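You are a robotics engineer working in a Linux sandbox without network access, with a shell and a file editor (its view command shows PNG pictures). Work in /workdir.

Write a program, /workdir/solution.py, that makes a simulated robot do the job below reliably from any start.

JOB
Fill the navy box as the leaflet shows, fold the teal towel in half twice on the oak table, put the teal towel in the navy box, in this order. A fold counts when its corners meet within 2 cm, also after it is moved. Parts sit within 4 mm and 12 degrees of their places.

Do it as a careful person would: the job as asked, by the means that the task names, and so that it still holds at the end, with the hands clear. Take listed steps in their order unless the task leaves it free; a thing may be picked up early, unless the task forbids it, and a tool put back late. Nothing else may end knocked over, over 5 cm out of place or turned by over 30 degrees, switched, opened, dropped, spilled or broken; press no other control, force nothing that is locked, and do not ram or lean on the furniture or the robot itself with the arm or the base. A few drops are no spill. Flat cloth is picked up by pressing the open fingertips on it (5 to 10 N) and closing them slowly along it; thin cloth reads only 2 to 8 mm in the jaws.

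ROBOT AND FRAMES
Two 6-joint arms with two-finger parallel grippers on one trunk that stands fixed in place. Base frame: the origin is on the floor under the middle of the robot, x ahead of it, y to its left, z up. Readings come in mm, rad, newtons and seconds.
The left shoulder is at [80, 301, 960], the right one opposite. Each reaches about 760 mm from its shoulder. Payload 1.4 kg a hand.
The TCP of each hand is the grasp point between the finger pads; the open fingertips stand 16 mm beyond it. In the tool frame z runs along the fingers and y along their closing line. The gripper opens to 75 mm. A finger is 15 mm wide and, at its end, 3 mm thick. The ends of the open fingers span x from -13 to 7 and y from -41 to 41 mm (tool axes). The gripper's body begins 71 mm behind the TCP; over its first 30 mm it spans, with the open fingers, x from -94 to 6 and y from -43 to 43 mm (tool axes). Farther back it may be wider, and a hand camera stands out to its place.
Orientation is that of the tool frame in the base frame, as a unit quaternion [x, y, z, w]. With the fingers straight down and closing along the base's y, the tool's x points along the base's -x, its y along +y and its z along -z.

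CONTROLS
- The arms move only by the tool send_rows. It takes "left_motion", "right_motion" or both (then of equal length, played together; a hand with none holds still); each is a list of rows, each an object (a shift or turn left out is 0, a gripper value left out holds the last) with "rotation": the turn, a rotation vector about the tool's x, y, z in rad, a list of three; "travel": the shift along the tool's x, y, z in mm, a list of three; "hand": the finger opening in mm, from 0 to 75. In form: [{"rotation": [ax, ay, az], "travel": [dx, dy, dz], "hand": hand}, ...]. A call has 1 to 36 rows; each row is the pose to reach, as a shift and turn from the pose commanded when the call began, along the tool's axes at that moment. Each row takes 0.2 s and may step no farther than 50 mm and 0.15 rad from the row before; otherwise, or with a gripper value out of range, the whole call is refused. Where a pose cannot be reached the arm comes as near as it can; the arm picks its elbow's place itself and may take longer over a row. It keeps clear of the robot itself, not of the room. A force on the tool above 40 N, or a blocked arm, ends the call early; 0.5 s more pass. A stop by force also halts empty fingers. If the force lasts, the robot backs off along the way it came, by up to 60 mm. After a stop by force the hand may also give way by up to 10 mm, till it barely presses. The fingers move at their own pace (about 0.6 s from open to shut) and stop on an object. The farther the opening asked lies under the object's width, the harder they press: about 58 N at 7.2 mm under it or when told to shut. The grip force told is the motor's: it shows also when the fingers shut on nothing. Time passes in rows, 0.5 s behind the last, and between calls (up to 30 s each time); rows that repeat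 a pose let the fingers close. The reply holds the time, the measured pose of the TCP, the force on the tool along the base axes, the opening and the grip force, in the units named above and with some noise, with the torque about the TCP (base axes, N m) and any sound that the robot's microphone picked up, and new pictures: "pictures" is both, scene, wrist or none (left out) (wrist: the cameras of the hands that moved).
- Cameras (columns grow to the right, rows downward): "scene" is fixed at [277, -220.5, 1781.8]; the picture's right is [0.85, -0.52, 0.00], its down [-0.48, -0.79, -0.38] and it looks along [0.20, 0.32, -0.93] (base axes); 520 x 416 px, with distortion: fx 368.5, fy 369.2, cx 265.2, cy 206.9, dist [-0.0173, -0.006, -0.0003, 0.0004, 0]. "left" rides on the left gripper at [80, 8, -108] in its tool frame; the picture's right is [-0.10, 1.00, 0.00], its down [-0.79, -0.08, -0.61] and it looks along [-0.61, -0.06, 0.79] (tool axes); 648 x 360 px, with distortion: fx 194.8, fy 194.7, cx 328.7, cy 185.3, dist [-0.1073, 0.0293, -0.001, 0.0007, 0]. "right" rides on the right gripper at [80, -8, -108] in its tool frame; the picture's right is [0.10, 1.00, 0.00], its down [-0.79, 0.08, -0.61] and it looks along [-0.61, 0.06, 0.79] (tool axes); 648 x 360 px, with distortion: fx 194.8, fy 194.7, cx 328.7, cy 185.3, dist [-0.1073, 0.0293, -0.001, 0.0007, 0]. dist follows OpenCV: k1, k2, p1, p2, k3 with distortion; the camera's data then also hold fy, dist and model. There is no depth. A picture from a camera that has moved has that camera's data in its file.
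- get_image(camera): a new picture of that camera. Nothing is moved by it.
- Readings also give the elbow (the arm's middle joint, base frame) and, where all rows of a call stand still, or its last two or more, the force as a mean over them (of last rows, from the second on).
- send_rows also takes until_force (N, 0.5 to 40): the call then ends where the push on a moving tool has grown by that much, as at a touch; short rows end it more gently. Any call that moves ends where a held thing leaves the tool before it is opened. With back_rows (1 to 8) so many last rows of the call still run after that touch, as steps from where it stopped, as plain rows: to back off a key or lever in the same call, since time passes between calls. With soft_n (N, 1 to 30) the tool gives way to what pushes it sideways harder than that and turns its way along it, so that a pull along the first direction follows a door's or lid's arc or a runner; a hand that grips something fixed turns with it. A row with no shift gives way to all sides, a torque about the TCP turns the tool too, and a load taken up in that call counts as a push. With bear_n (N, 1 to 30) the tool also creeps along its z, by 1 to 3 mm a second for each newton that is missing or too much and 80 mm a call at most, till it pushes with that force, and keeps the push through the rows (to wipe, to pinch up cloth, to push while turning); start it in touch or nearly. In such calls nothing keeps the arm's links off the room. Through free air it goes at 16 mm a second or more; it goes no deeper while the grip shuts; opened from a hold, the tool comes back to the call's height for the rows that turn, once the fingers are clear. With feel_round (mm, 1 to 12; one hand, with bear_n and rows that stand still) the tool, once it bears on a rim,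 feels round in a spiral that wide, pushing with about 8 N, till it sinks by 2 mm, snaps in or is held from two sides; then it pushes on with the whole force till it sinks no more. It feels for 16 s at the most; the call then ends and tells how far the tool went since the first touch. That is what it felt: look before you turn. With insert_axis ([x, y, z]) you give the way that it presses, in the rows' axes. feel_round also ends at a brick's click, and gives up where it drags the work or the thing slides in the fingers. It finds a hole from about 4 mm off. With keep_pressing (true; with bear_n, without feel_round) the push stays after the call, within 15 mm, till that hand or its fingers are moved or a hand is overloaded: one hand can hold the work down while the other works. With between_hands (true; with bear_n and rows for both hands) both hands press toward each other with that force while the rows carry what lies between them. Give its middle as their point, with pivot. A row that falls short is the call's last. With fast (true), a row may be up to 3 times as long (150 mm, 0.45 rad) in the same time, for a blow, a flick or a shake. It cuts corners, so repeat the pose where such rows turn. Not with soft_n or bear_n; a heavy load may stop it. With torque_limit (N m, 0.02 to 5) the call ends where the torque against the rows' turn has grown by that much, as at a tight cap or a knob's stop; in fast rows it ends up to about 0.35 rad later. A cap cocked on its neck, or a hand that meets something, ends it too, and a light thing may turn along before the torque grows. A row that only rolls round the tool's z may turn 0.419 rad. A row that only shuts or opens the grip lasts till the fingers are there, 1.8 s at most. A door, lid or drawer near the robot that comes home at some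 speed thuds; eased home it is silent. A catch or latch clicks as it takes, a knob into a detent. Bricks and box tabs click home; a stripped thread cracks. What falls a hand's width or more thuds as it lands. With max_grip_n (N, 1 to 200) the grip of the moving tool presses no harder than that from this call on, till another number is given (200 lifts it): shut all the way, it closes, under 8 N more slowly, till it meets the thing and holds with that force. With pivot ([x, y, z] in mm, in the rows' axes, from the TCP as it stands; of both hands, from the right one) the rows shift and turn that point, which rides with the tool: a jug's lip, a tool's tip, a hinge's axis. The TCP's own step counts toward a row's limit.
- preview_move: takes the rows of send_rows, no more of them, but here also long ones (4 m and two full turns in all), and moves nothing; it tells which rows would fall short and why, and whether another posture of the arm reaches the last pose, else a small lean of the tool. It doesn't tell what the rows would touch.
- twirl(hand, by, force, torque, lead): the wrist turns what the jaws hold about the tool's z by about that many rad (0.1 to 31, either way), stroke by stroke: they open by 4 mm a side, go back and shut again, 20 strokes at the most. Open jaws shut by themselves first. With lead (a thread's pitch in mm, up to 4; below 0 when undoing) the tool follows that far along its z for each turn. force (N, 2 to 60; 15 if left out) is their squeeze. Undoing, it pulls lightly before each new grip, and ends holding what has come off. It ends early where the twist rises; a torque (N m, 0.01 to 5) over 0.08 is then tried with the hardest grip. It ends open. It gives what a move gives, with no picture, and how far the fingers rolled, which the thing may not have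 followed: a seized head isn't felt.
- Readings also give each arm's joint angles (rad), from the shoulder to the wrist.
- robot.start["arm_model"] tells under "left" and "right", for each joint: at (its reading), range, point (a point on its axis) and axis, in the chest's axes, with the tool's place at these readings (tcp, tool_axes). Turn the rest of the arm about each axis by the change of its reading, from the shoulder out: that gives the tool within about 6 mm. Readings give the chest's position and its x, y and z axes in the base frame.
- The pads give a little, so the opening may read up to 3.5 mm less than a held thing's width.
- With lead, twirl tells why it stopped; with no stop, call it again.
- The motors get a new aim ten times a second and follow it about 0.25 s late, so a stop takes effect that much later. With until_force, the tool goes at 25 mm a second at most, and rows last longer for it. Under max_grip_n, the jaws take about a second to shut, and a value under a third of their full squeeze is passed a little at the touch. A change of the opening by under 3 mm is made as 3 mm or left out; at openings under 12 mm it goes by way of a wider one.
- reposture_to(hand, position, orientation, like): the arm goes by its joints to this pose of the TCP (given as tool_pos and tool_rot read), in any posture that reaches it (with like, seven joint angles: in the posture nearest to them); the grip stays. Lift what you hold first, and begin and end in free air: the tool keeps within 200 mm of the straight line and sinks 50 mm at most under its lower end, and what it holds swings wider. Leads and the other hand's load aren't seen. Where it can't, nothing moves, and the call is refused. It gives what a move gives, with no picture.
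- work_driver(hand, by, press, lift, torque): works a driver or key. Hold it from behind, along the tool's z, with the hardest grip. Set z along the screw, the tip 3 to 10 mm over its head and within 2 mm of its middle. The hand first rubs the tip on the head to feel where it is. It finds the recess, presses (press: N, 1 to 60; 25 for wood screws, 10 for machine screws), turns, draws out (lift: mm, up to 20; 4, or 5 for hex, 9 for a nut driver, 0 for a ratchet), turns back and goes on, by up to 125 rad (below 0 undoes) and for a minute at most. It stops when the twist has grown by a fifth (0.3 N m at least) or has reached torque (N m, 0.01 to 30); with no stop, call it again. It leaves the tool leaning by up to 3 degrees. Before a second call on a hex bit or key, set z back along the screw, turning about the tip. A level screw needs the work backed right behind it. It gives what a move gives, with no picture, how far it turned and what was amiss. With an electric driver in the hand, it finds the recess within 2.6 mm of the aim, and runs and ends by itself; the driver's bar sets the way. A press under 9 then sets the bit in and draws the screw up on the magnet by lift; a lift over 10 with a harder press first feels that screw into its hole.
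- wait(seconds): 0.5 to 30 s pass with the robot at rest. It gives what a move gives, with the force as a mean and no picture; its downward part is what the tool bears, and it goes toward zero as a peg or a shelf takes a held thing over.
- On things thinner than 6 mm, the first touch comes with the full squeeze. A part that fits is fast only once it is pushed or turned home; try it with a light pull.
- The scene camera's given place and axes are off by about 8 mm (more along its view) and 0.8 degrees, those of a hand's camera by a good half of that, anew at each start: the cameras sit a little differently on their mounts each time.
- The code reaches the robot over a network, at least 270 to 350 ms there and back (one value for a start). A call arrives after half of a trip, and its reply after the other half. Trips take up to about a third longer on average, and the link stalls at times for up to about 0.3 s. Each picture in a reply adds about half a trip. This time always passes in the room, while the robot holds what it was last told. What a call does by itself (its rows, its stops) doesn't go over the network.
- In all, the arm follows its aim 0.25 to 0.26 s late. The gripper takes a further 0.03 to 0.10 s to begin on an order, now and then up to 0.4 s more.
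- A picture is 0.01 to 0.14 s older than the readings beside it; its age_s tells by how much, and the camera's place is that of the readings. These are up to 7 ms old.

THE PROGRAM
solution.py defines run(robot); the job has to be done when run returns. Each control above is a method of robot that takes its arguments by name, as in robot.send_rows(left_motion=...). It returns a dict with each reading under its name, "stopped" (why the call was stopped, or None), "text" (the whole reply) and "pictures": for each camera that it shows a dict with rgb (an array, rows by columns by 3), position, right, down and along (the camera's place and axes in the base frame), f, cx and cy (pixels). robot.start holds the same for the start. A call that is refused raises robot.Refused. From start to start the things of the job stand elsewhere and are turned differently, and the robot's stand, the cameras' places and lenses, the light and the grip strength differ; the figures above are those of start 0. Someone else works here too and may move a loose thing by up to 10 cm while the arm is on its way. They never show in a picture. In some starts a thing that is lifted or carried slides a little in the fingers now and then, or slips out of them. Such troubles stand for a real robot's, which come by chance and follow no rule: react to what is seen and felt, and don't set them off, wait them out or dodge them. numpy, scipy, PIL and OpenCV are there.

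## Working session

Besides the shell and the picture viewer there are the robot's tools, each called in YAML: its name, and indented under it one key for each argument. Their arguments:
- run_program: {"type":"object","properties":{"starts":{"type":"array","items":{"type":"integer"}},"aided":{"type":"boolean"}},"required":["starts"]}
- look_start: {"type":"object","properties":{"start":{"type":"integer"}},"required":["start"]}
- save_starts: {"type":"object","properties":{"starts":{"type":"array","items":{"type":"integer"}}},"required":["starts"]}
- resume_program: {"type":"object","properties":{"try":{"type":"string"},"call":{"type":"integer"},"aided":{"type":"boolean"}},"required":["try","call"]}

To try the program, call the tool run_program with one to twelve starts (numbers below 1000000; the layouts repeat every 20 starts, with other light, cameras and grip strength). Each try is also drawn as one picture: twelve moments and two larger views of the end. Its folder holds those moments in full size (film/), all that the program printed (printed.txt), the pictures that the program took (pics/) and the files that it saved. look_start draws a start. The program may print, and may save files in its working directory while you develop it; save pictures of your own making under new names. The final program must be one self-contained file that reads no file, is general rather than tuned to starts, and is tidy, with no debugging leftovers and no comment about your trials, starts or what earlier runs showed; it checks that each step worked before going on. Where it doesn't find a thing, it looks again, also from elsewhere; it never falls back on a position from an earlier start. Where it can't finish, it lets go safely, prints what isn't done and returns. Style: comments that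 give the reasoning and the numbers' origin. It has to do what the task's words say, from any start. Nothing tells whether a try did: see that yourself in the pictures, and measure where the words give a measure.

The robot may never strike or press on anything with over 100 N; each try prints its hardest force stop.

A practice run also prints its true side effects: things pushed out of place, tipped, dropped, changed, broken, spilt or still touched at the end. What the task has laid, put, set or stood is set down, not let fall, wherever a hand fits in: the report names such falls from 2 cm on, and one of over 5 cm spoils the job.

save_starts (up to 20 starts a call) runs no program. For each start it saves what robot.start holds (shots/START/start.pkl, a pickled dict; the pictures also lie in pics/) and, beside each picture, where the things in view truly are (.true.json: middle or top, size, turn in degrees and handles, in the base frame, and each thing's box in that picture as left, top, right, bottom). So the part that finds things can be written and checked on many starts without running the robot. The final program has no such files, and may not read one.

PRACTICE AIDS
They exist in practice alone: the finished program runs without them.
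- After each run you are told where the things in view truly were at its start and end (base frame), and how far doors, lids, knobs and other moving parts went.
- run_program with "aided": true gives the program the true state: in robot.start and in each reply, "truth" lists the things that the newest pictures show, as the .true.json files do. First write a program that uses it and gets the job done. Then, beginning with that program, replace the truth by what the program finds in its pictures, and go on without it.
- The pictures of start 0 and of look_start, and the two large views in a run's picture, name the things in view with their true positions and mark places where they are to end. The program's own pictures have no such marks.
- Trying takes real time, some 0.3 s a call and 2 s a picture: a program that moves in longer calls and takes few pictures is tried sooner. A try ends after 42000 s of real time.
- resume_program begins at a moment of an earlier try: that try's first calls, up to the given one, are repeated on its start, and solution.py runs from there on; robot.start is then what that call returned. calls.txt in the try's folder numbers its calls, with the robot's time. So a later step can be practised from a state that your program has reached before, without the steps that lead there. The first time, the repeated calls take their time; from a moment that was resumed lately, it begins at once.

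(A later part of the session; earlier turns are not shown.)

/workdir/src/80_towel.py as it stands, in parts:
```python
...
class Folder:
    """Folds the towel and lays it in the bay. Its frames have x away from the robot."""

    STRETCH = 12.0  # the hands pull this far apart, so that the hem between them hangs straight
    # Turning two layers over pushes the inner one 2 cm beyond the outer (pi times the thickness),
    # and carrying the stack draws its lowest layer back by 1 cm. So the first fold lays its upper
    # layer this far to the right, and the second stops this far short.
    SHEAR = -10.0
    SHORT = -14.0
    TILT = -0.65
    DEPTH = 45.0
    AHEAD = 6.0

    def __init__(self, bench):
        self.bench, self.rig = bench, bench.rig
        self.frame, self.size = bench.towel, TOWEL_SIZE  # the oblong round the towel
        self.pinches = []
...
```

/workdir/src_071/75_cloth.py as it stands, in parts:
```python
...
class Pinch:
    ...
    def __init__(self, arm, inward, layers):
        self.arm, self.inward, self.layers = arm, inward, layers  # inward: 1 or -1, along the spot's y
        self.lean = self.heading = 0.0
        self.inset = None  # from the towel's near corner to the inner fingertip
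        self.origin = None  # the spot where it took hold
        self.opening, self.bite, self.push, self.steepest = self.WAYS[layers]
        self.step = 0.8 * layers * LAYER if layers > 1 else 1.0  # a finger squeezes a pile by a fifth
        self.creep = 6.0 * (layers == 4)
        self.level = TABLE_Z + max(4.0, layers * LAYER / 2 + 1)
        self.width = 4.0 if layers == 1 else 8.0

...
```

View /workdir/view/a.png

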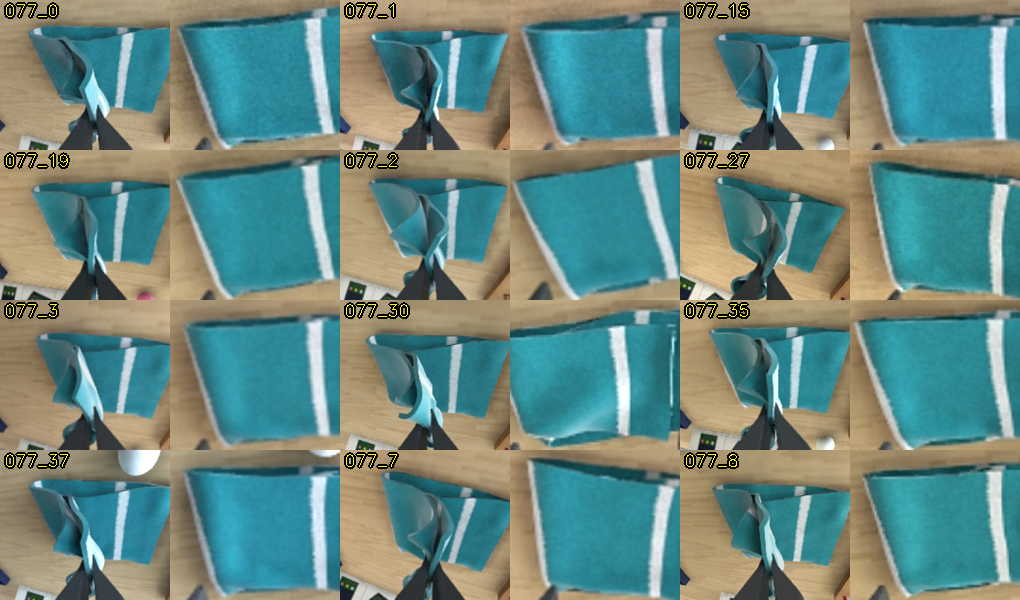

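```bash
cd /workdir; sed -n 93,160p src/10_geometry.py; cat src/25_things.py src/50_bench.py
```

```text
# ---------------------------------------------------------------- kinematics

# Link lengths and joint ranges are those of robot.start["arm_model"], with the joints
# counted as yaw, shoulder, elbow, wrist pitch, wrist yaw and roll.
SHOULDER = {"left": np.array([60.0, 300.0, 960.0]), "right": np.array([60.0, -300.0, 960.0])}
UPPER_ARM = 264.0
FOREARM = math.hypot(245.0, 60.0)
FOREARM_BEND = math.atan2(60.0, 245.0)
WRIST = 74.0
WRIST_TO_TCP = np.array([44.0, 0.0, 166.3])
JOINT_LOW = np.array([-2.55, -1.53, 0.0, -1.53, -1.53, -2.05])
JOINT_HIGH = np.array([2.55, 2.05, 3.05, 1.53, 1.53, 2.05])


def forward(side, q):
    """Tool pose at these joint angles, with a point on each joint's axis and the axis."""
    R0 = about_z(q[0])
    R1 = R0 @ about_y(q[1])
    R2 = R1 @ about_y(q[2] - math.pi / 2)
    R3 = R2 @ about_y(q[3] - math.pi / 2)
    R4 = R3 @ about_x(q[4])
    R = R4 @ about_z(q[5]) @ FINGERS_DOWN
    shoulder = SHOULDER[side] + R0[:, 0] * 20
    elbow = shoulder + R1[:, 2] * UPPER_ARM
    pitch = elbow + R2 @ [245.0, 0.0, 60.0]
    wrist = pitch - R3[:, 2] * WRIST
    points = np.array([SHOULDER[side], shoulder, elbow, pitch, wrist, wrist])
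    axes = np.array([UP, R0[:, 1], R0[:, 1], R0[:, 1], R3[:, 0], R4[:, 2]])
    return Pose(wrist + R @ WRIST_TO_TCP, R), points, axes


def inverse(side, pose):
    """Joint angles for a tool pose. Out of reach, the elbow comes out bent the wrong way."""
    wrist = pose.p - pose.R @ WRIST_TO_TCP - SHOULDER[side]
    yaw = math.atan2(wrist[1], wrist[0])
    M = about_z(-yaw) @ pose.R @ FINGERS_DOWN
    pitch = math.atan2(M[0, 2], M[2, 2])
    out = math.hypot(wrist[0], wrist[1]) + WRIST * math.sin(pitch) - 20
    up = wrist[2] + WRIST * math.cos(pitch)
    cosine = (out ** 2 + up ** 2 - UPPER_ARM ** 2 - FOREARM ** 2) / (2 * UPPER_ARM * FOREARM)
    bend = math.acos(max(cosine, -1.0)) if cosine <= 1 else -math.sqrt(2 * (cosine - 1))
    shoulder = math.atan2(out, up) - math.atan2(FOREARM * math.sin(bend),
                                                UPPER_ARM + FOREARM * math.cos(bend))
    elbow = bend + FOREARM_BEND
    return np.array([yaw, shoulder, elbow, pitch + math.pi - shoulder - elbow,
                     math.asin(np.clip(-M[1, 2], -1, 1)), math.atan2(M[1, 0], M[1, 1])])


def joints_of(side, readings):
    """The robot's seven joint readings (mirrored on the left, the third unused) as used here."""
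    yaw, shoulder, _, elbow, pitch, wrist, roll = readings
    mirror = -1 if side == "left" else 1
    return np.array([mirror * yaw, shoulder, elbow, pitch, mirror * (math.pi / 2 - wrist), -mirror * roll])


def joint_slack(q):
    """How far (rad) the tightest joint is from its end; below zero the pose is out of reach.
    The elbow is to stay 5 mm short of full stretch, and there 200 mm count as a radian."""
    bend = q[2] - FOREARM_BEND
    stretch = (UPPER_ARM + FOREARM) * bend * abs(bend) / 8
    return float(min((q - JOINT_LOW).min(), (JOINT_HIGH - q).min(), (stretch - 5) / 200))


def stand_gap(side, q):
    """How much nearer (mm) the hand may come to the robot's own stand. The robot keeps the
    camera's bracket 25 cm and the fingers 20 cm ahead of its middle, less above the stand's top."""
    x, y, z = (forward(side, q)[0] @ [[25, 0, -118], [25, -45 if side == "left" else 45, -118], [0, 0, 0]]).T
    return float(np.maximum(x - [251, 251, 200] + 0.36 * np.maximum(z - 860, 0), np.abs(y) - 560).min())


# ---------------------------------------------------------------- the things of the job

# Sizes are the things' own, measured on them; where each one stands is always found anew.
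TABLE_Z = 740.0
BALL_R = 21.35  # a golf ball is 42.7 mm across
CUP_R = 18.0    # the round seats for the balls, in the insert and in the block
BALL_SEATED = math.sqrt(BALL_R ** 2 - CUP_R ** 2)  # a seated ball's middle over the rim

TOWEL_SIZE = np.array([280.0, 380.0])
LAYER = 6.0  # the towel's thickness

# The box's frame: origin on the table under its middle, x from the insert to the empty bay.
BOX_SIZE = np.array([330.0, 250.0, 32.0])
BOX_WALL = 4.1
BOX_FLOOR = 6.0
INSERT_TOP = 26.0
INSERT_END = -39.2
BAY_MIDDLE = np.array([61.0, 0.0, BOX_FLOOR])
# The leaflet: white on the left, yellow in the middle, pink on the right. Its steps are the
# balls, the tees, the pitch repairer (prongs down) and the ball marker.
BALL_CUPS = {"pink": np.array([-73.4, -75.0, INSERT_TOP]),
             "yellow": np.array([-73.4, 0.0, INSERT_TOP]),
             "white": np.array([-73.4, 75.0, INSERT_TOP])}
TEE_HOLES = [np.array([-132.3, y, INSERT_TOP]) for y in (102.9, 71.9, 40.9, 9.9)]
REPAIRER_SLOT = np.array([-132.3, -32.0, INSERT_TOP])
MARKER_SLOT = np.array([-132.3, -87.0, INSERT_TOP])
INSERT_OUTLINE = Outline.joined(
    [Outline.ring(cup, CUP_R, 20) for cup in BALL_CUPS.values()]
    + [Outline.ring(hole, 2.45, 8) for hole in TEE_HOLES]
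    + [Outline.oblong(REPAIRER_SLOT, 4.3, 22.5, 4), Outline.oblong(MARKER_SLOT, 4.3, 40.5, 4),
       Outline.line((INSERT_END, -110, INSERT_TOP), (INSERT_END, 110, INSERT_TOP), 20, (-1, 0, 0))])


def box_edges(eye):
    """The box's outline and contrast as seen from `eye` (box frame). A wall shows its foot
    against the table when the eye is outside it, and hides the insert's edge from there."""
    outer, inner = [], [INSERT_OUTLINE]
    for out in np.array([(1.0, 0, 0), (-1, 0, 0), (0, 1, 0), (0, -1, 0)]):
        half = abs(out @ BOX_SIZE) / 2
        run = np.cross(UP, out) * (BOX_SIZE / 2 - 8)
        middle = out * half + UP * (0 if eye @ out > half else BOX_SIZE[2])
        outer.append(Outline.line(middle - run, middle + run, 14, out))
        middle = out * (half - BOX_WALL) + UP * (BOX_SIZE[2] if eye @ out > half - BOX_WALL else INSERT_TOP)
        if out[0] < 0:
            inner.append(Outline.line(middle - run, middle + run, 14, -out))
        elif out[1]:
            inner.append(Outline.line(middle + [-152, 0, 0], middle + [INSERT_END - 5, 0, 0], 8, -out))
    return assorted((Outline.joined(inner), hole_in_insert), (Outline.joined(outer), rim_of_box))


# The block's frame: origin under its middle, x from the tees to the marker.
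BLOCK_SIZE = np.array([250.0, 145.0, 22.0])
BLOCK_TOP = BLOCK_SIZE[2]
BLOCK_CUPS = [np.array([x, 32.7, BLOCK_TOP]) for x in (-75.0, 5.0, 85.0)]
STOCK_TEES = [np.array([x, -37.0, BLOCK_TOP]) for x in (-107.0, -71.3, -35.5, 0.3)]
STOCK_REPAIRER = np.array([48.0, -37.0, BLOCK_TOP])
STOCK_MARKER = np.array([98.5, -37.0, BLOCK_TOP])


def block_edges(eye):
    """The block's cups and upper rim; they look alike from everywhere."""
    return assorted((Outline.joined([Outline.ring(cup, CUP_R, 28) for cup in BLOCK_CUPS]), hole_in_block),
                    (Outline.oblong(UP * BLOCK_TOP, *BLOCK_SIZE[:2], 12), rim_of_block))


# One fingertip's edge as the hand's camera sees it: tool axes, y from the finger's pad.
FINGER_EDGE = np.array([[-11.8, 0.1, 8.8], [-4.6, 0.1, 16.8], [5.1, 0.2, 16.2], [6.1, 1.6, 16.0],
                        [5.9, 2.8, 15.4], [6.1, 3.2, 12.2], [5.9, 5.9, -1.6]])
FINGERTIP = np.array([0.0, 0.0, 16.0])


def finger_outline(opening, sign):
    corners = (FINGER_EDGE + [0, opening / 2, 0]) * [1, sign, 1]
    outward = np.array([(0, -1, 0), (0, -1, 0), (1, -1, 0), (1, 1, 0), (0, 1, 0), (0, 1, 0)])
    return Outline.joined([Outline.line(*piece) for piece in zip(
        corners[:-1], corners[1:], (5, 3, 2, 2, 3, 5), outward * [1, sign, 1])])


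# ---------------------------------------------------------------- keeping track of the table

def box_distance(points, pose, low, high):
    """Distance of points from a box that spans low to high in the frame of a pose."""
    local = pose.inv() @ points
    return np.linalg.norm(np.maximum(np.maximum(low - local, local - high), 0), axis=-1)


def hand_spheres(opening):
    """Spheres round the upper fingers, the gripper's body and the camera: x, y, z, radius."""
    fingers = [(x, sign * (opening / 2 + radius / 2), z, radius) for sign in (1, -1)
               for x, z, radius in ((-1, 8, 8), (-7, -12, 13), (-16, -42, 20))]
    body = [(x, y, -90, 22) for x in (-15, -72) for y in (-22, 22)]
    return np.array(fingers + body + [(88, 0, -118, 26)], float)


class Bench:
    """Where the things stand, kept up to date from the pictures, and how to get at them."""

    def __init__(self, robot):
        self.rig = Rig(robot)
        self.survey = self.rig.survey
        self.marks = {}    # the box and the block
        self.balls = {}    # each ball's middle
        self.towel = None  # the open towel's pose
        self.filler = self.fetcher = None  # the arm on the box's side, and the other

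    @property
    def box(self):
        return self.marks["box"].pose

    @property
    def block(self):
        return self.marks["block"].pose

    def raised_hand(self, arm, bearing, distance):
        """A pose 22 cm over the table, from which the hand's camera overlooks much of it."""
        return arm.eased(Pose(SHOULDER[arm.side] + about_z(bearing) @ [distance, 0, 0], hand_axes(bearing, 0.25)))

    def park(self, *arms, bearing=1.0):
        """Fold arms back to their own sides, out of each other's way and the scene camera's."""
        tracks = {}
        for arm in arms or self.rig.arms.values():
            pose = self.raised_hand(arm, bearing if arm.side == "left" else -bearing, 270)
            if norm(arm.pose.p - pose.p) > 40:
                tracks[arm] = (arm.route(pose), None)
        if tracks:
            self.rig.play(tracks)

    def make_way_for(self, arm):
        other = self.rig.right if arm is self.rig.left else self.rig.left
        self.park(other)

    def overviews(self):
        """Pictures of the whole table, from ever other places."""
        self.park()
        yield self.rig.look("scene")
        self.park(bearing=0.0)
        yield self.rig.look("scene")
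        for arm, outward in ((self.rig.left, 1), (self.rig.right, -1)):
            self.make_way_for(arm)
            for bearing in (0.0, -0.6, 0.6):
                arm.travel(self.raised_hand(arm, bearing * outward, 380), WIDE_OPEN)
                yield arm.look()

    def search(self, finders):
        """Run finders (by the name of their thing) over the overviews until each has a result."""
        found = {}
        for view in self.overviews():
            results = {name: find(view) for name, find in finders.items() if name not in found}
            found.update({name: result for name, result in results.items() if result is not None})
            if len(found) == len(finders):
                return found
        raise Trouble("cannot find the " + " or the ".join(name for name in finders if name not in found))

    def over(self, arm, point, height, heading=0.0, lean=0.0):
        """A pose from which the camera has a point in clear view, short of the fingertips.
        The heading counts from the arm's bearing."""
        R = hand_axes(arm.bearing(point) + heading, lean)
        sight = np.array([15.0, 0.0, height])
        return arm.eased(holding(point, R, sight), sight)

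    def look_round(self):
        """Find all things, then learn each arm's errors from the thing on its side."""
        finders = {"box": find_box, "block": find_block, "towel": lambda view: find_towel(view, TOWEL_SIZE)}
        found = self.search(finders)
        self.towel = found["towel"]
        box_is_left = found["box"].p[1] > found["block"].p[1]
        self.filler, self.fetcher = (self.rig.left, self.rig.right)[::1 if box_is_left else -1]
        self.calibrate(self.filler, "box", found["box"] @ [-90, 0, INSERT_TOP])
        self.calibrate(self.fetcher, "block", found["block"] @ [0, 0, BLOCK_TOP])
        # The scene camera sees both things, which ties the two arms into one frame.
        self.park()
        view = self.rig.look("scene")
        for mark in self.marks.values():
            sighting = mark.spot(view, 60)
            if sighting:
                self.survey.learn(view, mark, *sighting)
        found = self.search({"towel": finders["towel"],
                             **{colour: partial(find_ball, colour=colour) for colour in BALL_CUPS}})
        self.towel = found.pop("towel")
        self.balls = {colour: self.resting(ball, view.pose.p) for colour, ball in found.items()}

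    def resting(self, ball, eye):
        """A ball's distance is hard to see; so move it along the line of sight to where it rests."""
        height = TABLE_Z + BALL_R + LAYER * within(self.towel.inv() @ ball, 0, TOWEL_SIZE)
        if within(self.box.inv() @ ball, 0, BOX_SIZE[:2]):
            on_insert = (self.box.inv() @ ball)[0] < INSERT_END
            height = TABLE_Z + BALL_R + (INSERT_TOP if on_insert else BOX_FLOOR)
        for cup in [self.block @ cup for cup in BLOCK_CUPS] + [self.box @ cup for cup in BALL_CUPS.values()]:
            if norm((ball - cup)[:2]) < 22:
                height = cup[2] + BALL_SEATED
        return eye + (ball - eye) * (height - eye[2]) / (ball - eye)[2]

    def calibrate(self, arm, name, point):
        """Look at a landmark with the wrist turned several ways, so that the joints' errors can
        be told apart; until then the hand may be off by 5 cm, and stays high. Then look at the
        fingers against the towel."""
        edges, find = LANDMARKS[name]
        self.make_way_for(arm)
        for height, heading, lean in ((190, 0.0, 0.0), (160, 0.9, 0.1), (160, -0.9, 0.1), (190, 0.0, 0.55)):
            arm.travel(self.over(arm, point, height, heading, lean), WIDE_OPEN)
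            view = arm.look()
            pose = None if name in self.marks else find(view)
            mark = Landmark(edges, pose) if pose else self.marks.get(name)
            sighting = mark and mark.spot(view, 36, 4 if self.survey.count(arm.side) < 3 else 2)
            if sighting:
                self.marks[name] = mark
                self.survey.learn(view, mark, *sighting)
        if self.survey.count(arm.side) < 2:
            raise Trouble(f"the {arm.side} hand's camera cannot make out the {name}")
        found, side = [], np.sign(point[1] - self.towel.p[1])
        for x, y, heading in ((-60, 60, 0.0), (-50, 20, 0.3), (-80, 40, -0.3), (-30, 0, 0.0),
                              (0, 100, 0.0), (-20, 110, 0.3), (10, 80, -0.3)):
            pose = self.over(arm, self.towel @ [x, y * side, 0], 75, heading, 0.0)
            if arm.slack(pose) < REACH_MARGIN:
                continue
            arm.travel(pose, WIDE_OPEN, TABLE_Z + 75)
            view = arm.look()
            found += self.survey.sight_fingers(view)
            sighting = self.marks[name].spot(view, 16, 2)
            if sighting:
                self.survey.learn(view, self.marks[name], *sighting)
            if len(found) == 2:
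                break
        if found:
            self.survey.shift_camera(arm.side, np.mean(found, 0))

    def watch(self, arm, name):
        """Look at the box or the block from where the arm is. Gives the picture and the thing's
        pose as this arm's readings need it, or None if it is not in sight."""
        view, mark = arm.look(), self.marks[name]
        balls = self.balls.values()
        sighting = mark.spot(view, balls=balls) or mark.spot(view, 24, balls=balls)
        if not sighting:
            pose = LANDMARKS[name][1](view)
            mark = pose and self.landmark(name, pose)
            sighting = mark and mark.spot(view, 16, balls=balls)
            if not sighting:
                return view, None
        found = view.pose @ sighting[0].inv()
        # The arms are known to 3 mm; if the thing is farther off, it has been moved.
        shift = self.marks[name].pose.twist_to(found)
        if norm(shift[3:5]) > 6 or abs(shift[2]) > 0.03:
            mark = self.landmark(name, found)
        self.marks[name] = mark
        self.survey.learn(view, mark, *sighting)
        return view, arm.needs(view, mark.pose)

    def find_again(self, name):
        """Seek the box or the block in the overviews. They are good to a centimetre, so what
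        was known before holds if they agree with it."""
        pose = self.search({name: LANDMARKS[name][1]})[name]
        if norm((pose.p - self.marks[name].pose.p)[:2]) > 20:
            self.marks[name] = self.landmark(name, pose)

    def landmark(self, name, pose):
        """A fresh landmark that stands level, on the table or on the towel."""
        on_cloth = name == "block" and within(self.towel.inv() @ pose.p, 0, TOWEL_SIZE)
        level = Pose(pose.p, about_z(pose.yaw)).at_height(TABLE_Z + LAYER * on_cloth)
        return Landmark(LANDMARKS[name][0], level, Landmark.ON_CLOTH if on_cloth else Landmark.ON_TABLE)

    def visit(self, arm, name, pose_for, opening=None, height=SAFE_Z):
        """Go to a pose that depends on where the box or the block stands, and follow the thing
        if it has been moved. Gives what watch gives and that pose, corrected alike; or nothing
        but None where the way was cut short."""
        self.make_way_for(arm)
        for _ in range(4):
            before = self.marks[name].pose
            pose = pose_for(before)
            if not arm.travel(pose, opening, height):
                return None, None, None
            view, here = self.watch(arm, name)
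            if here is None:
                self.find_again(name)
            elif norm(here.p - before.p) < 12:
                return view, here, here @ before.inv() @ pose
        raise Trouble(f"lost sight of the {name}")

    def room(self, pose, opening, but=None):
        """The least distance of the hand from the box, the block and the balls but one."""
        spheres = hand_spheres(opening)
        points = pose @ spheres[:, :3]
        gaps = [points[:, 2] - TABLE_Z,
                box_distance(points, self.box, BOX_SIZE * [-0.5, -0.5, 0], BOX_SIZE * [0.5, 0.5, 0.6]),
                box_distance(points, self.box, np.array([-140, -110, 0]), np.array([-125, 110, 78])),
                box_distance(points, self.block, BLOCK_SIZE * [-0.5, -0.5, 0], BLOCK_SIZE * [0.5, 0.5, 0.7]),
                box_distance(points, self.block, np.array([-116, -57, 0]), np.array([102, -17, 78]))]
        gaps += [np.linalg.norm(points - ball, axis=1) - BALL_R
                 for colour, ball in self.balls.items() if colour != but]
        return float((np.array(gaps) - spheres[:, 3]).min())


LANDMARKS = {"box": (box_edges, find_box), "block": (block_edges, find_block)}
```

```bash
cd /workdir && cat src/60_balls.py src/65_parts.py
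```

```text
# ---------------------------------------------------------------- the balls

# A ball is held near the fingertips, which then stay 3 mm over the rim of a cup.
BALL_IN_HAND = np.array([-1.0, 0.0, 8.5])
BALL_OPENING = 64.0
BALL_GRIP = 40.0  # N


def ball_axes(arm, middle, room=lambda pose: 20.0):
    """The tool axes that take a ball most nearly from above and with most room, and their
    cost; None if it is out of reach."""
    best = (math.inf, None)
    for lean in np.radians(sorted(range(-32, 58, 4), key=abs)):
        for heading in np.radians([0, 15, -15, 30, -30, 50, -50, 70, -70, 90, -90]):
            cost = abs(lean) + 0.1 * abs(heading)
            R = hand_axes(arm.bearing(middle) + heading, lean)
            pose = holding(middle, R, BALL_IN_HAND)
            if cost < best[0] and min(arm.slack(pose), arm.slack(pose.raised(45))) > REACH_MARGIN:
                cost += max(0, 8 - room(pose)) * 0.08
                if cost < best[0]:
                    best = (cost, R)
    return best


class Balls:
    """Brings the balls to their cups. What the filling arm cannot reach, the other arm hands
    over by way of a cup of the block."""

    def __init__(self, bench):
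        self.bench = bench

    def axes(self, arm, colour, middle):
        return ball_axes(arm, middle, partial(self.bench.room, opening=BALL_OPENING, but=colour))

    def lies_in(self, colour, cup):
        return norm((self.bench.balls[colour] - cup)[:2]) < 16

    def free_block_cups(self):
        return [cup for cup in BLOCK_CUPS
                if not any(self.lies_in(colour, self.bench.block @ cup) for colour in self.bench.balls)]

    def look_again(self, arm, colour):
        """Update a ball's place: from the hand if it is still about, else from the overviews.
        Gives the place as this arm's readings need it, if the hand saw it."""
        bench, ball = self.bench, self.bench.balls[colour]
        in_block = any(self.lies_in(colour, bench.block @ cup) for cup in BLOCK_CUPS)
        view, block = bench.watch(arm, "block") if in_block else (arm.look(), None)
        found = find_ball(view, colour, ball, 45)
        if found is None:
            found = find_ball(view, colour, np.r_[ball[:2], TABLE_Z + BALL_R], 150)
        if found is None:
            bench.balls.update(bench.search({colour: partial(find_ball, colour=colour)}))
            return None
        bench.balls[colour] = bench.resting(found, view.pose.p)
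        # Without a landmark, the arm's own height is less sure than the ball's distance.
        return arm.needs(view, found if block is None else bench.balls[colour])

    def held(self, arm):
        return 36 < arm.opening < 47

    def pick(self, arm, colour):
        bench = self.bench
        bench.make_way_for(arm)
        middle = bench.balls[colour]
        R = self.axes(arm, colour, middle)[1]
        if R is None:
            raise Trouble(f"the {colour} ball lies out of reach")
        arm.travel(holding(middle, R, BALL_IN_HAND).raised(48), BALL_OPENING)
        found = self.look_again(arm, colour)
        if found is None or norm(found - middle) > 18:
            return False
        grasp = holding(found, R, BALL_IN_HAND)
        arm.move(grasp.raised(32), 12)
        found = self.look_again(arm, colour)
        if found is None or norm(found - middle) > 22:
            return False
        # A leaning finger reaches lower with its front corner, so it stays that much higher.
        grasp = holding(found, R, BALL_IN_HAND).raised(5 * norm(R[:2, 2]))
        if arm.approach(arm.eased(grasp, BALL_IN_HAND, 0.0), 8, 3.0):
            arm.grip(0, max_grip_n=BALL_GRIP)
            if self.held(arm) and arm.move(grasp.raised(30), 12) and self.held(arm):
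                return True
        arm.move(grasp.raised(45), 15, BALL_OPENING)
        return False

    def put(self, arm, colour, name, cup):
        """Set the held ball into a cup of the box or the block."""
        bench = self.bench
        seat = cup + UP * BALL_SEATED

        def pose_for(thing):
            R = self.axes(arm, colour, thing @ seat)[1]
            if R is None:
                raise Trouble(f"the {name} stands out of reach")
            return holding(thing @ seat, R, BALL_IN_HAND)

        view, here, _ = bench.visit(arm, name, lambda thing: pose_for(thing).raised(55), 0, SAFE_Z + 10)
        if here is not None and self.held(arm):
            # The ball may have slid in the fingers; the picture tells where it is now.
            seen = find_ball(view, colour, view.tool @ BALL_IN_HAND, 12)
            slid = np.zeros(3) if seen is None else seen - view.tool @ BALL_IN_HAND
            rest = holding(here @ seat - slid, arm.pose.R, BALL_IN_HAND)
            rest = arm.eased(rest, BALL_IN_HAND)
            arm.play(arm.line(arm.wanted, arm.row(rest.raised(10)), 14)
                     + arm.line(arm.row(rest.raised(10)), arm.row(rest.raised(1)), 4))
            arm.grip(58)
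            arm.move(rest.raised(55), 18, 58)
        elif self.held(arm):
            return self.put(arm, colour, name, cup)
        else:
            arm.grip(BALL_OPENING)
        bench.balls[colour] = bench.marks[name].pose @ seat
        self.look_again(arm, colour)

    def stow(self, colour):
        """One go at setting a ball in an outer cup of the block, where it is out of the way."""
        cups = [cup for cup in self.free_block_cups() if norm(cup - BLOCK_CUPS[1]) > 1]
        if cups and self.pick(self.bench.fetcher, colour):
            self.put(self.bench.fetcher, colour, "block", cups[0])

    def box(self, colour):
        bench, cup = self.bench, BALL_CUPS[colour]
        for _ in range(9):
            if self.lies_in(colour, bench.box @ cup):
                return
            own, other = (self.axes(arm, colour, bench.balls[colour])[0] for arm in (bench.filler, bench.fetcher))
            relayed = any(self.lies_in(colour, bench.block @ seat) for seat in BLOCK_CUPS)
            if own < math.inf and (relayed or own < max(other, 0.7)):
                if self.pick(bench.filler, colour):
                    self.put(bench.filler, colour, "box", cup)
            else:
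                relay = min(self.free_block_cups(), key=lambda seat: sum(
                    ball_axes(arm, bench.block @ seat)[0] for arm in (bench.filler, bench.fetcher)))
                if self.pick(bench.fetcher, colour):
                    self.put(bench.fetcher, colour, "block", relay)
        raise Trouble(f"the {colour} ball is not in its cup")


# ---------------------------------------------------------------- tees, repairer and marker

FLOOR = 6.0  # the height of the holes' floors, alike in the block and in the insert
PART_OPENING = 26.0
TEE_LENGTH = 70.0


class Part:
    """A part with its hole in the block and in the box. A flat one is held by its faces.
    Its key point is its top; that of the marker, a disc, is its middle."""

    def __init__(self, name, stock, slot, length, flat, disc=False):
        self.name, self.stock, self.slot, self.length, self.flat, self.disc = name, stock, slot, length, flat, disc
        self.width = 4.0 if flat else 12.0
        # The pads take the upper 17 mm of a part; that leaves them 5 mm over the insert.
        self.in_hand = np.array([-1.5, 0.0, 21.0 if disc else -1.0])

    def key(self, hole):
        return np.array([hole[0], hole[1], FLOOR + (self.length / 2 if self.disc else self.length)])

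    def shows(self, view, box):
        """Whether a picture shows the part's top where it is when the part stands in the box."""
        top = np.r_[self.slot[:2], FLOOR + self.length]
        if not self.flat:
            return tee_head(view, box @ top, 8) is not None
        # The repairer's faces mirror the insert. Its top edge, like the marker's, is a line that
        # is less green than what lies 7 mm to either side; the part may lean by 6 mm.
        lines = redness(view.colours(view.project(box @ (top + grid(13, 1.0) * [1, 0.5, 0])))).reshape(27, 27)
        ridge = np.median(lines[7:-7] - np.maximum(lines[:-14], lines[14:]), 1)
        return ridge.max() > 0.15

    def axes(self, arm, block, box):
        """The cost and the tool axes (block frame, box frame) for taking and placing it; None
        if there are none. To stay upright, all but the disc need one and the same lean."""
        def ways(thing, hole):
            point = thing @ self.key(hole)
            headings = np.radians([90, -90]) if self.flat else arm.bearing(point) - thing.yaw + np.radians([0, 30, -30])
            for lean in np.radians([0, -6, 6, -12, 12, -18, 18, 24, 30, 36]):
                for heading in headings:
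                    pose = holding(point, thing.R @ hand_axes(heading, lean), self.in_hand)
                    if min(arm.slack(pose), arm.slack(pose.raised(35))) > REACH_MARGIN:
                        yield heading, lean

        # A flat part turned about is as good, but left as it stood if that costs little.
        options = [((abs(take[1]) + abs(place[1])) / 2 + 0.2 * (self.flat and take[0] != place[0]), take, place)
                   for take, place in itertools.product(ways(block, self.stock), ways(box, self.slot))
                   if self.disc or take[1] == place[1]]
        if not options:
            return math.inf, None, None
        cost, take, place = min(options, key=lambda option: option[0])
        return cost, hand_axes(*take), hand_axes(*place)


# The farthest tee goes first: the fingers' slanting backs would meet one that stood beyond.
PARTS = [Part(f"tee {k + 1}", stock, hole, TEE_LENGTH, False)
         for k, (stock, hole) in enumerate(zip(STOCK_TEES[::-1], TEE_HOLES))]
PARTS += [Part("pitch repairer", STOCK_REPAIRER, REPAIRER_SLOT, 72.0, True),
          Part("ball marker", STOCK_MARKER, MARKER_SLOT, 40.0, True, disc=True)]


def tee_head(view, near, reach):
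    """The middle of a tee's top face, within reach of a point at its height, or None. Seen from
    above, the head is a disc 12 mm wide that is much redder than what lies round it."""
    spots = near - UP * 2 + grid(reach, 0.5)
    disc, ring = np.vstack([circle(2, 5), circle(4.5, 12)]), circle(8, 16)
    inner, outer = (redness(view.colours(view.project(spots[:, None] + offsets @ facing(view, near))))
                    for offsets in (disc, ring))
    score = np.minimum(inner, 0.8).mean(1) - np.clip(outer, 0.25, 0.8).mean(1)
    best = (score > score.max() - 0.015) & (np.linalg.norm(spots - spots[score.argmax()], axis=1) < 5)
    return spots[best].mean(0) + UP * 2 if score.max() > 0.18 else None


def tee_tip(view, top, tip):
    """Follow a held tee's shaft over the insert to its end. Gives that pixel, or None."""
    start, end = view.project([top, tip])
    along = unit(end - start) * view.scale(tip)
    side = np.array([-along[1], along[0]])
    # A strip of the picture round the supposed tip, in steps of 0.2 mm, with the shaft lengthwise.
    ahead, aside = np.arange(-26, 32, 0.2), np.arange(-14, 14.1, 0.2)
    strip = view.colours(end + ahead[:, None, None] * along + aside[:, None] * side)
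    ground = is_green(strip)
    if ground.mean() < 0.3:
        return None
    red, green, _ = channels(strip)
    # The first measure is zero on the insert, lit or shaded, and in a hole; the second is zero
    # on the tee (its green is 0.6 of its red), so that a lit side does not shift the outline.
    orange = red - np.median(red[ground] / green[ground]) * green
    cover = 1 - (green - 0.6 * red) / np.median((green - 0.6 * red)[ground])
    # The end has 10 mm of shaft behind it and none ahead of it or beside it.
    behind, front = (ndimage.uniform_filter(orange, (size, 20), origin=(origin, 0), mode="nearest")
                     for size, origin in ((51, 25), (21, -10)))
    beside = np.maximum(np.roll(behind, 28, 1), np.roll(behind, -28, 1))
    score = (behind - front - beside)[60:-25, 28:-28]
    row, column = np.add(np.unravel_index(score.argmax(), score.shape), (60, 28))
    profile = orange[row - 30:row + 20, column - 5:column + 6].mean(1)
    if score.max() < 12 or profile[-1] > profile[:12].mean() / 2:
        return None
    across = np.median(cover[row - 50:row - 10, column - 28:column + 29], 0)
    middle = aside[column - 28:column + 29][across > across.max() / 2].mean()
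    last = row - 30 + np.flatnonzero(profile > profile[:12].mean() / 2)[-1]
    return end + ahead[last] * along + middle * side


def tip_in_hand(view, top, tip):
    """A tee swivels on its head between the pads. Gives its tip anew, in the tool's frame."""
    pixel = tee_tip(view, *(view.tool @ [top, tip]))
    if pixel is None:
        return tip
    ray, head = view.rays(pixel), view.tool @ top - view.pose.p
    beyond = math.sqrt(max(norm(tip - top) ** 2 - norm(np.cross(ray, head)) ** 2, 0))
    return view.tool.inv() @ (view.pose.p + ray * (ray @ head + beyond))


class Parts:
    """Moves the small parts from the block to their holes in the insert."""

    # Where a flat part is tried if it does not go in: across its slot, then also along it.
    NUDGES = [(0, 0), (0, 0), (0.9, 0), (-0.9, 0), (0, 1.5), (0, -1.5), (1.8, 0), (-1.8, 0),
              (0.9, 2), (-0.9, -2), (0.9, -2), (-0.9, 2), (0, 3.5), (0, -3.5), (2.7, 0), (-2.7, 0)]

    def __init__(self, bench):
        self.bench = bench
        self.arm = bench.filler

    def held(self, part):
        return max(part.width - 4, 1.0) < self.arm.opening < part.width + 2

    def take(self, part):
        """Draw a part from the block. Gives its two ends in the tool's frame, or None."""
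        bench, arm = self.bench, self.arm

        def above(block):
            R = part.axes(arm, block, bench.box)[1]
            if R is None:
                raise Trouble(f"the {part.name} stands out of reach")
            return block @ holding(part.key(part.stock), R, part.in_hand).raised(32)

        view, here, hover = bench.visit(arm, "block", above, PART_OPENING, SAFE_Z + 10)
        if here is None:
            return None
        R, key = hover.R, part.key(part.stock)
        # A tee leans in its hole, so that its head may be 5 mm off, or far more after a slip.
        # It is sighted until it shows midway between the fingers, which then hide none of it.
        for _ in range(0 if part.flat else 3):
            head = tee_head(view, bench.block @ key, 8)
            head = tee_head(view, bench.block @ key, 22) if head is None else head
            if head is None:
                return None
            key = bench.block.inv() @ head
            if abs((view.tool.inv() @ head)[1]) < 4:
                break
            arm.move(holding(here @ key, R, part.in_hand).raised(32), 8)
            view, seen = bench.watch(arm, "block")
            here = seen or here
        grasp = holding(here @ key, R, part.in_hand)
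        if arm.approach(grasp, 8):
            # A leaning tee jams if it is pushed farther over, so it is righted as it is drawn.
            righting = here.R @ (part.key(part.stock) - key) * 0.7
            ends = arm.pose.inv() @ np.array([here @ key, here @ [*part.stock[:2], FLOOR] - righting])
            ends[:, 1] = 0  # the pads bring it into their middle plane
            arm.grip(0, max_grip_n=200)
            if self.held(part) and self.draw_out(grasp.shifted(righting)) and self.held(part):
                return ends
            if self.held(part):
                arm.move(grasp, 3)
        arm.grip(PART_OPENING)
        arm.move(grasp.raised(35), 12)
        return None

    def draw_out(self, grasp):
        """Tells whether the part came free. If it jams, the arm sags under the block's 5 N."""
        arm = self.arm
        for height, speed in ((2, 4), (18, 5), (35, 10)):
            pose = grasp.raised(height)
            if not arm.move(pose, speed) or arm.force[2] < -2.2 and arm.pose.p[2] < pose.p[2] - 6:
                return False
        return True

    def insert(self, part, ends):
        """Find the hole by pecking: the part is lowered, and lifted again where it meets the
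        insert, so that it is never dragged. Tells whether it went home."""
        bench, arm = self.bench, self.arm
        top, tip = ends

        def above(box):
            R = part.axes(arm, bench.block, box)[2]
            if R is None:
                raise Trouble("the box stands out of reach")
            return holding(box @ part.slot, box.R @ R, lowest(R)).raised(16)

        def lowest(R):
            return top - R.T @ UP * part.length / 2 if part.disc else tip

        view, here, hover = bench.visit(arm, "box", above, 0, TABLE_Z + 100 + part.length)
        if here is None:
            return False
        R = hover.R
        tip = lowest(R) if part.flat else tip_in_hand(view, top, tip)
        offset = np.zeros(3)  # where the hand lands, less where it is sent
        for across, along in self.NUDGES:
            if not self.held(part):
                return False
            askew = np.cross(R @ unit(tip - top), -UP)
            if not part.flat and norm(askew) > 0.025:
                R = arm.eased(holding(bench.box @ part.slot, turn(askew) @ R, tip), tip).R
            nudge = np.array([across, along, 0]) * (1 if part.flat else 0.6)
            entry = holding(bench.box @ (part.slot + nudge) - offset, R, tip)
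            if self.peck(entry, tip):
                return True
            view, here = bench.watch(arm, "box")
            if here is None:
                return False
            # The part now stands on the insert, so the picture tells exactly where its end is.
            landed = (view.tool @ tip - entry @ tip) * [1, 1, 0]
            offset = landed if norm(landed - offset) < 5 else offset
            pixel = None if part.flat else tee_tip(view, *(view.tool @ [top, tip]))
            end = view.tool @ tip if pixel is None else view.on_level(pixel, TABLE_Z + INSERT_TOP)
            tip = view.tool.inv() @ np.r_[end[:2], TABLE_Z + INSERT_TOP]
        return False

    def peck(self, entry, tip):
        """Lower a part's tip through the entry, as long as it goes freely. Tells whether it is home.

        Friction and play leave the hand a millimetre or two off, according to the way each joint
        last moved. So every joint backs off first, and comes in the way that it will go down:
        then each peck lands off by the same amount, which can be allowed for."""
        arm = self.arm
        high, low, deep = (arm.row(entry.raised(height)) for height in (14, 4, -5))
        back = low - np.where(deep >= high, 1, -1) * np.maximum(np.abs(low - high), 0.014)
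        lift = arm.row(arm.pose.raised(max(0, (entry.raised(10) @ tip - arm.pose @ tip)[2])))
        rows = arm.line(arm.wanted, lift, 8) + [back, back] + arm.line(back, low, 6) + [low]
        arm.play(rows + arm.line(low, deep, 3))
        # It goes on in stages, as the wrist would buckle under a part that stands on the rim.
        for depth, further in ((5, 11), (11, INSERT_TOP - FLOOR)):
            if (entry @ tip - arm.pose @ tip)[2] < depth - 2.5 or arm.force[2] > 4.5:
                return False
            arm.move(entry.raised(-further), 4)
        return (entry @ tip - arm.pose @ tip)[2] > 14

    def in_place(self, part):
        """Whether the part is seen to stand in its hole, from either of two sides."""
        bench, arm = self.bench, self.arm
        for heading in (0.25, -0.25):
            def above(box):
                point = box @ part.slot
                return bench.over(arm, point, 100, box.yaw + heading - arm.bearing(point))

            view, here, _ = bench.visit(arm, "box", above, WIDE_OPEN)
            if here is not None and part.shows(view, bench.box):
                return True
        return False

    def box(self, part):
        arm, ends = self.arm, None
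        for _ in range(6):
            if not self.held(part):
                ends = self.take(part)
            if ends is not None and (self.insert(part, ends) or not self.held(part)):
                arm.grip(PART_OPENING)
                arm.move(arm.pose.raised(35), 14)
                if self.in_place(part):
                    return
        raise Trouble(f"the {part.name} is not in its place")
```

```bash
cd /workdir; sed -i 's/SHORT = -14.0/SHORT = -16.0/' src/80_towel.py; sed -i 's/self.step = 0.8 \* layers \* LAYER if layers > 1 else 1.0 /self.step = {1: 1.0, 2: 7.8, 4: 19.2}[layers] /' src/75_cloth.py; grep -n "self.step =" src/75_cloth.py; sh dev/b.sh
```

```text
97:        self.step = {1: 1.0, 2: 7.8, 4: 19.2}[layers]  # a finger squeezes a pile by a fifth
2493 lines
```

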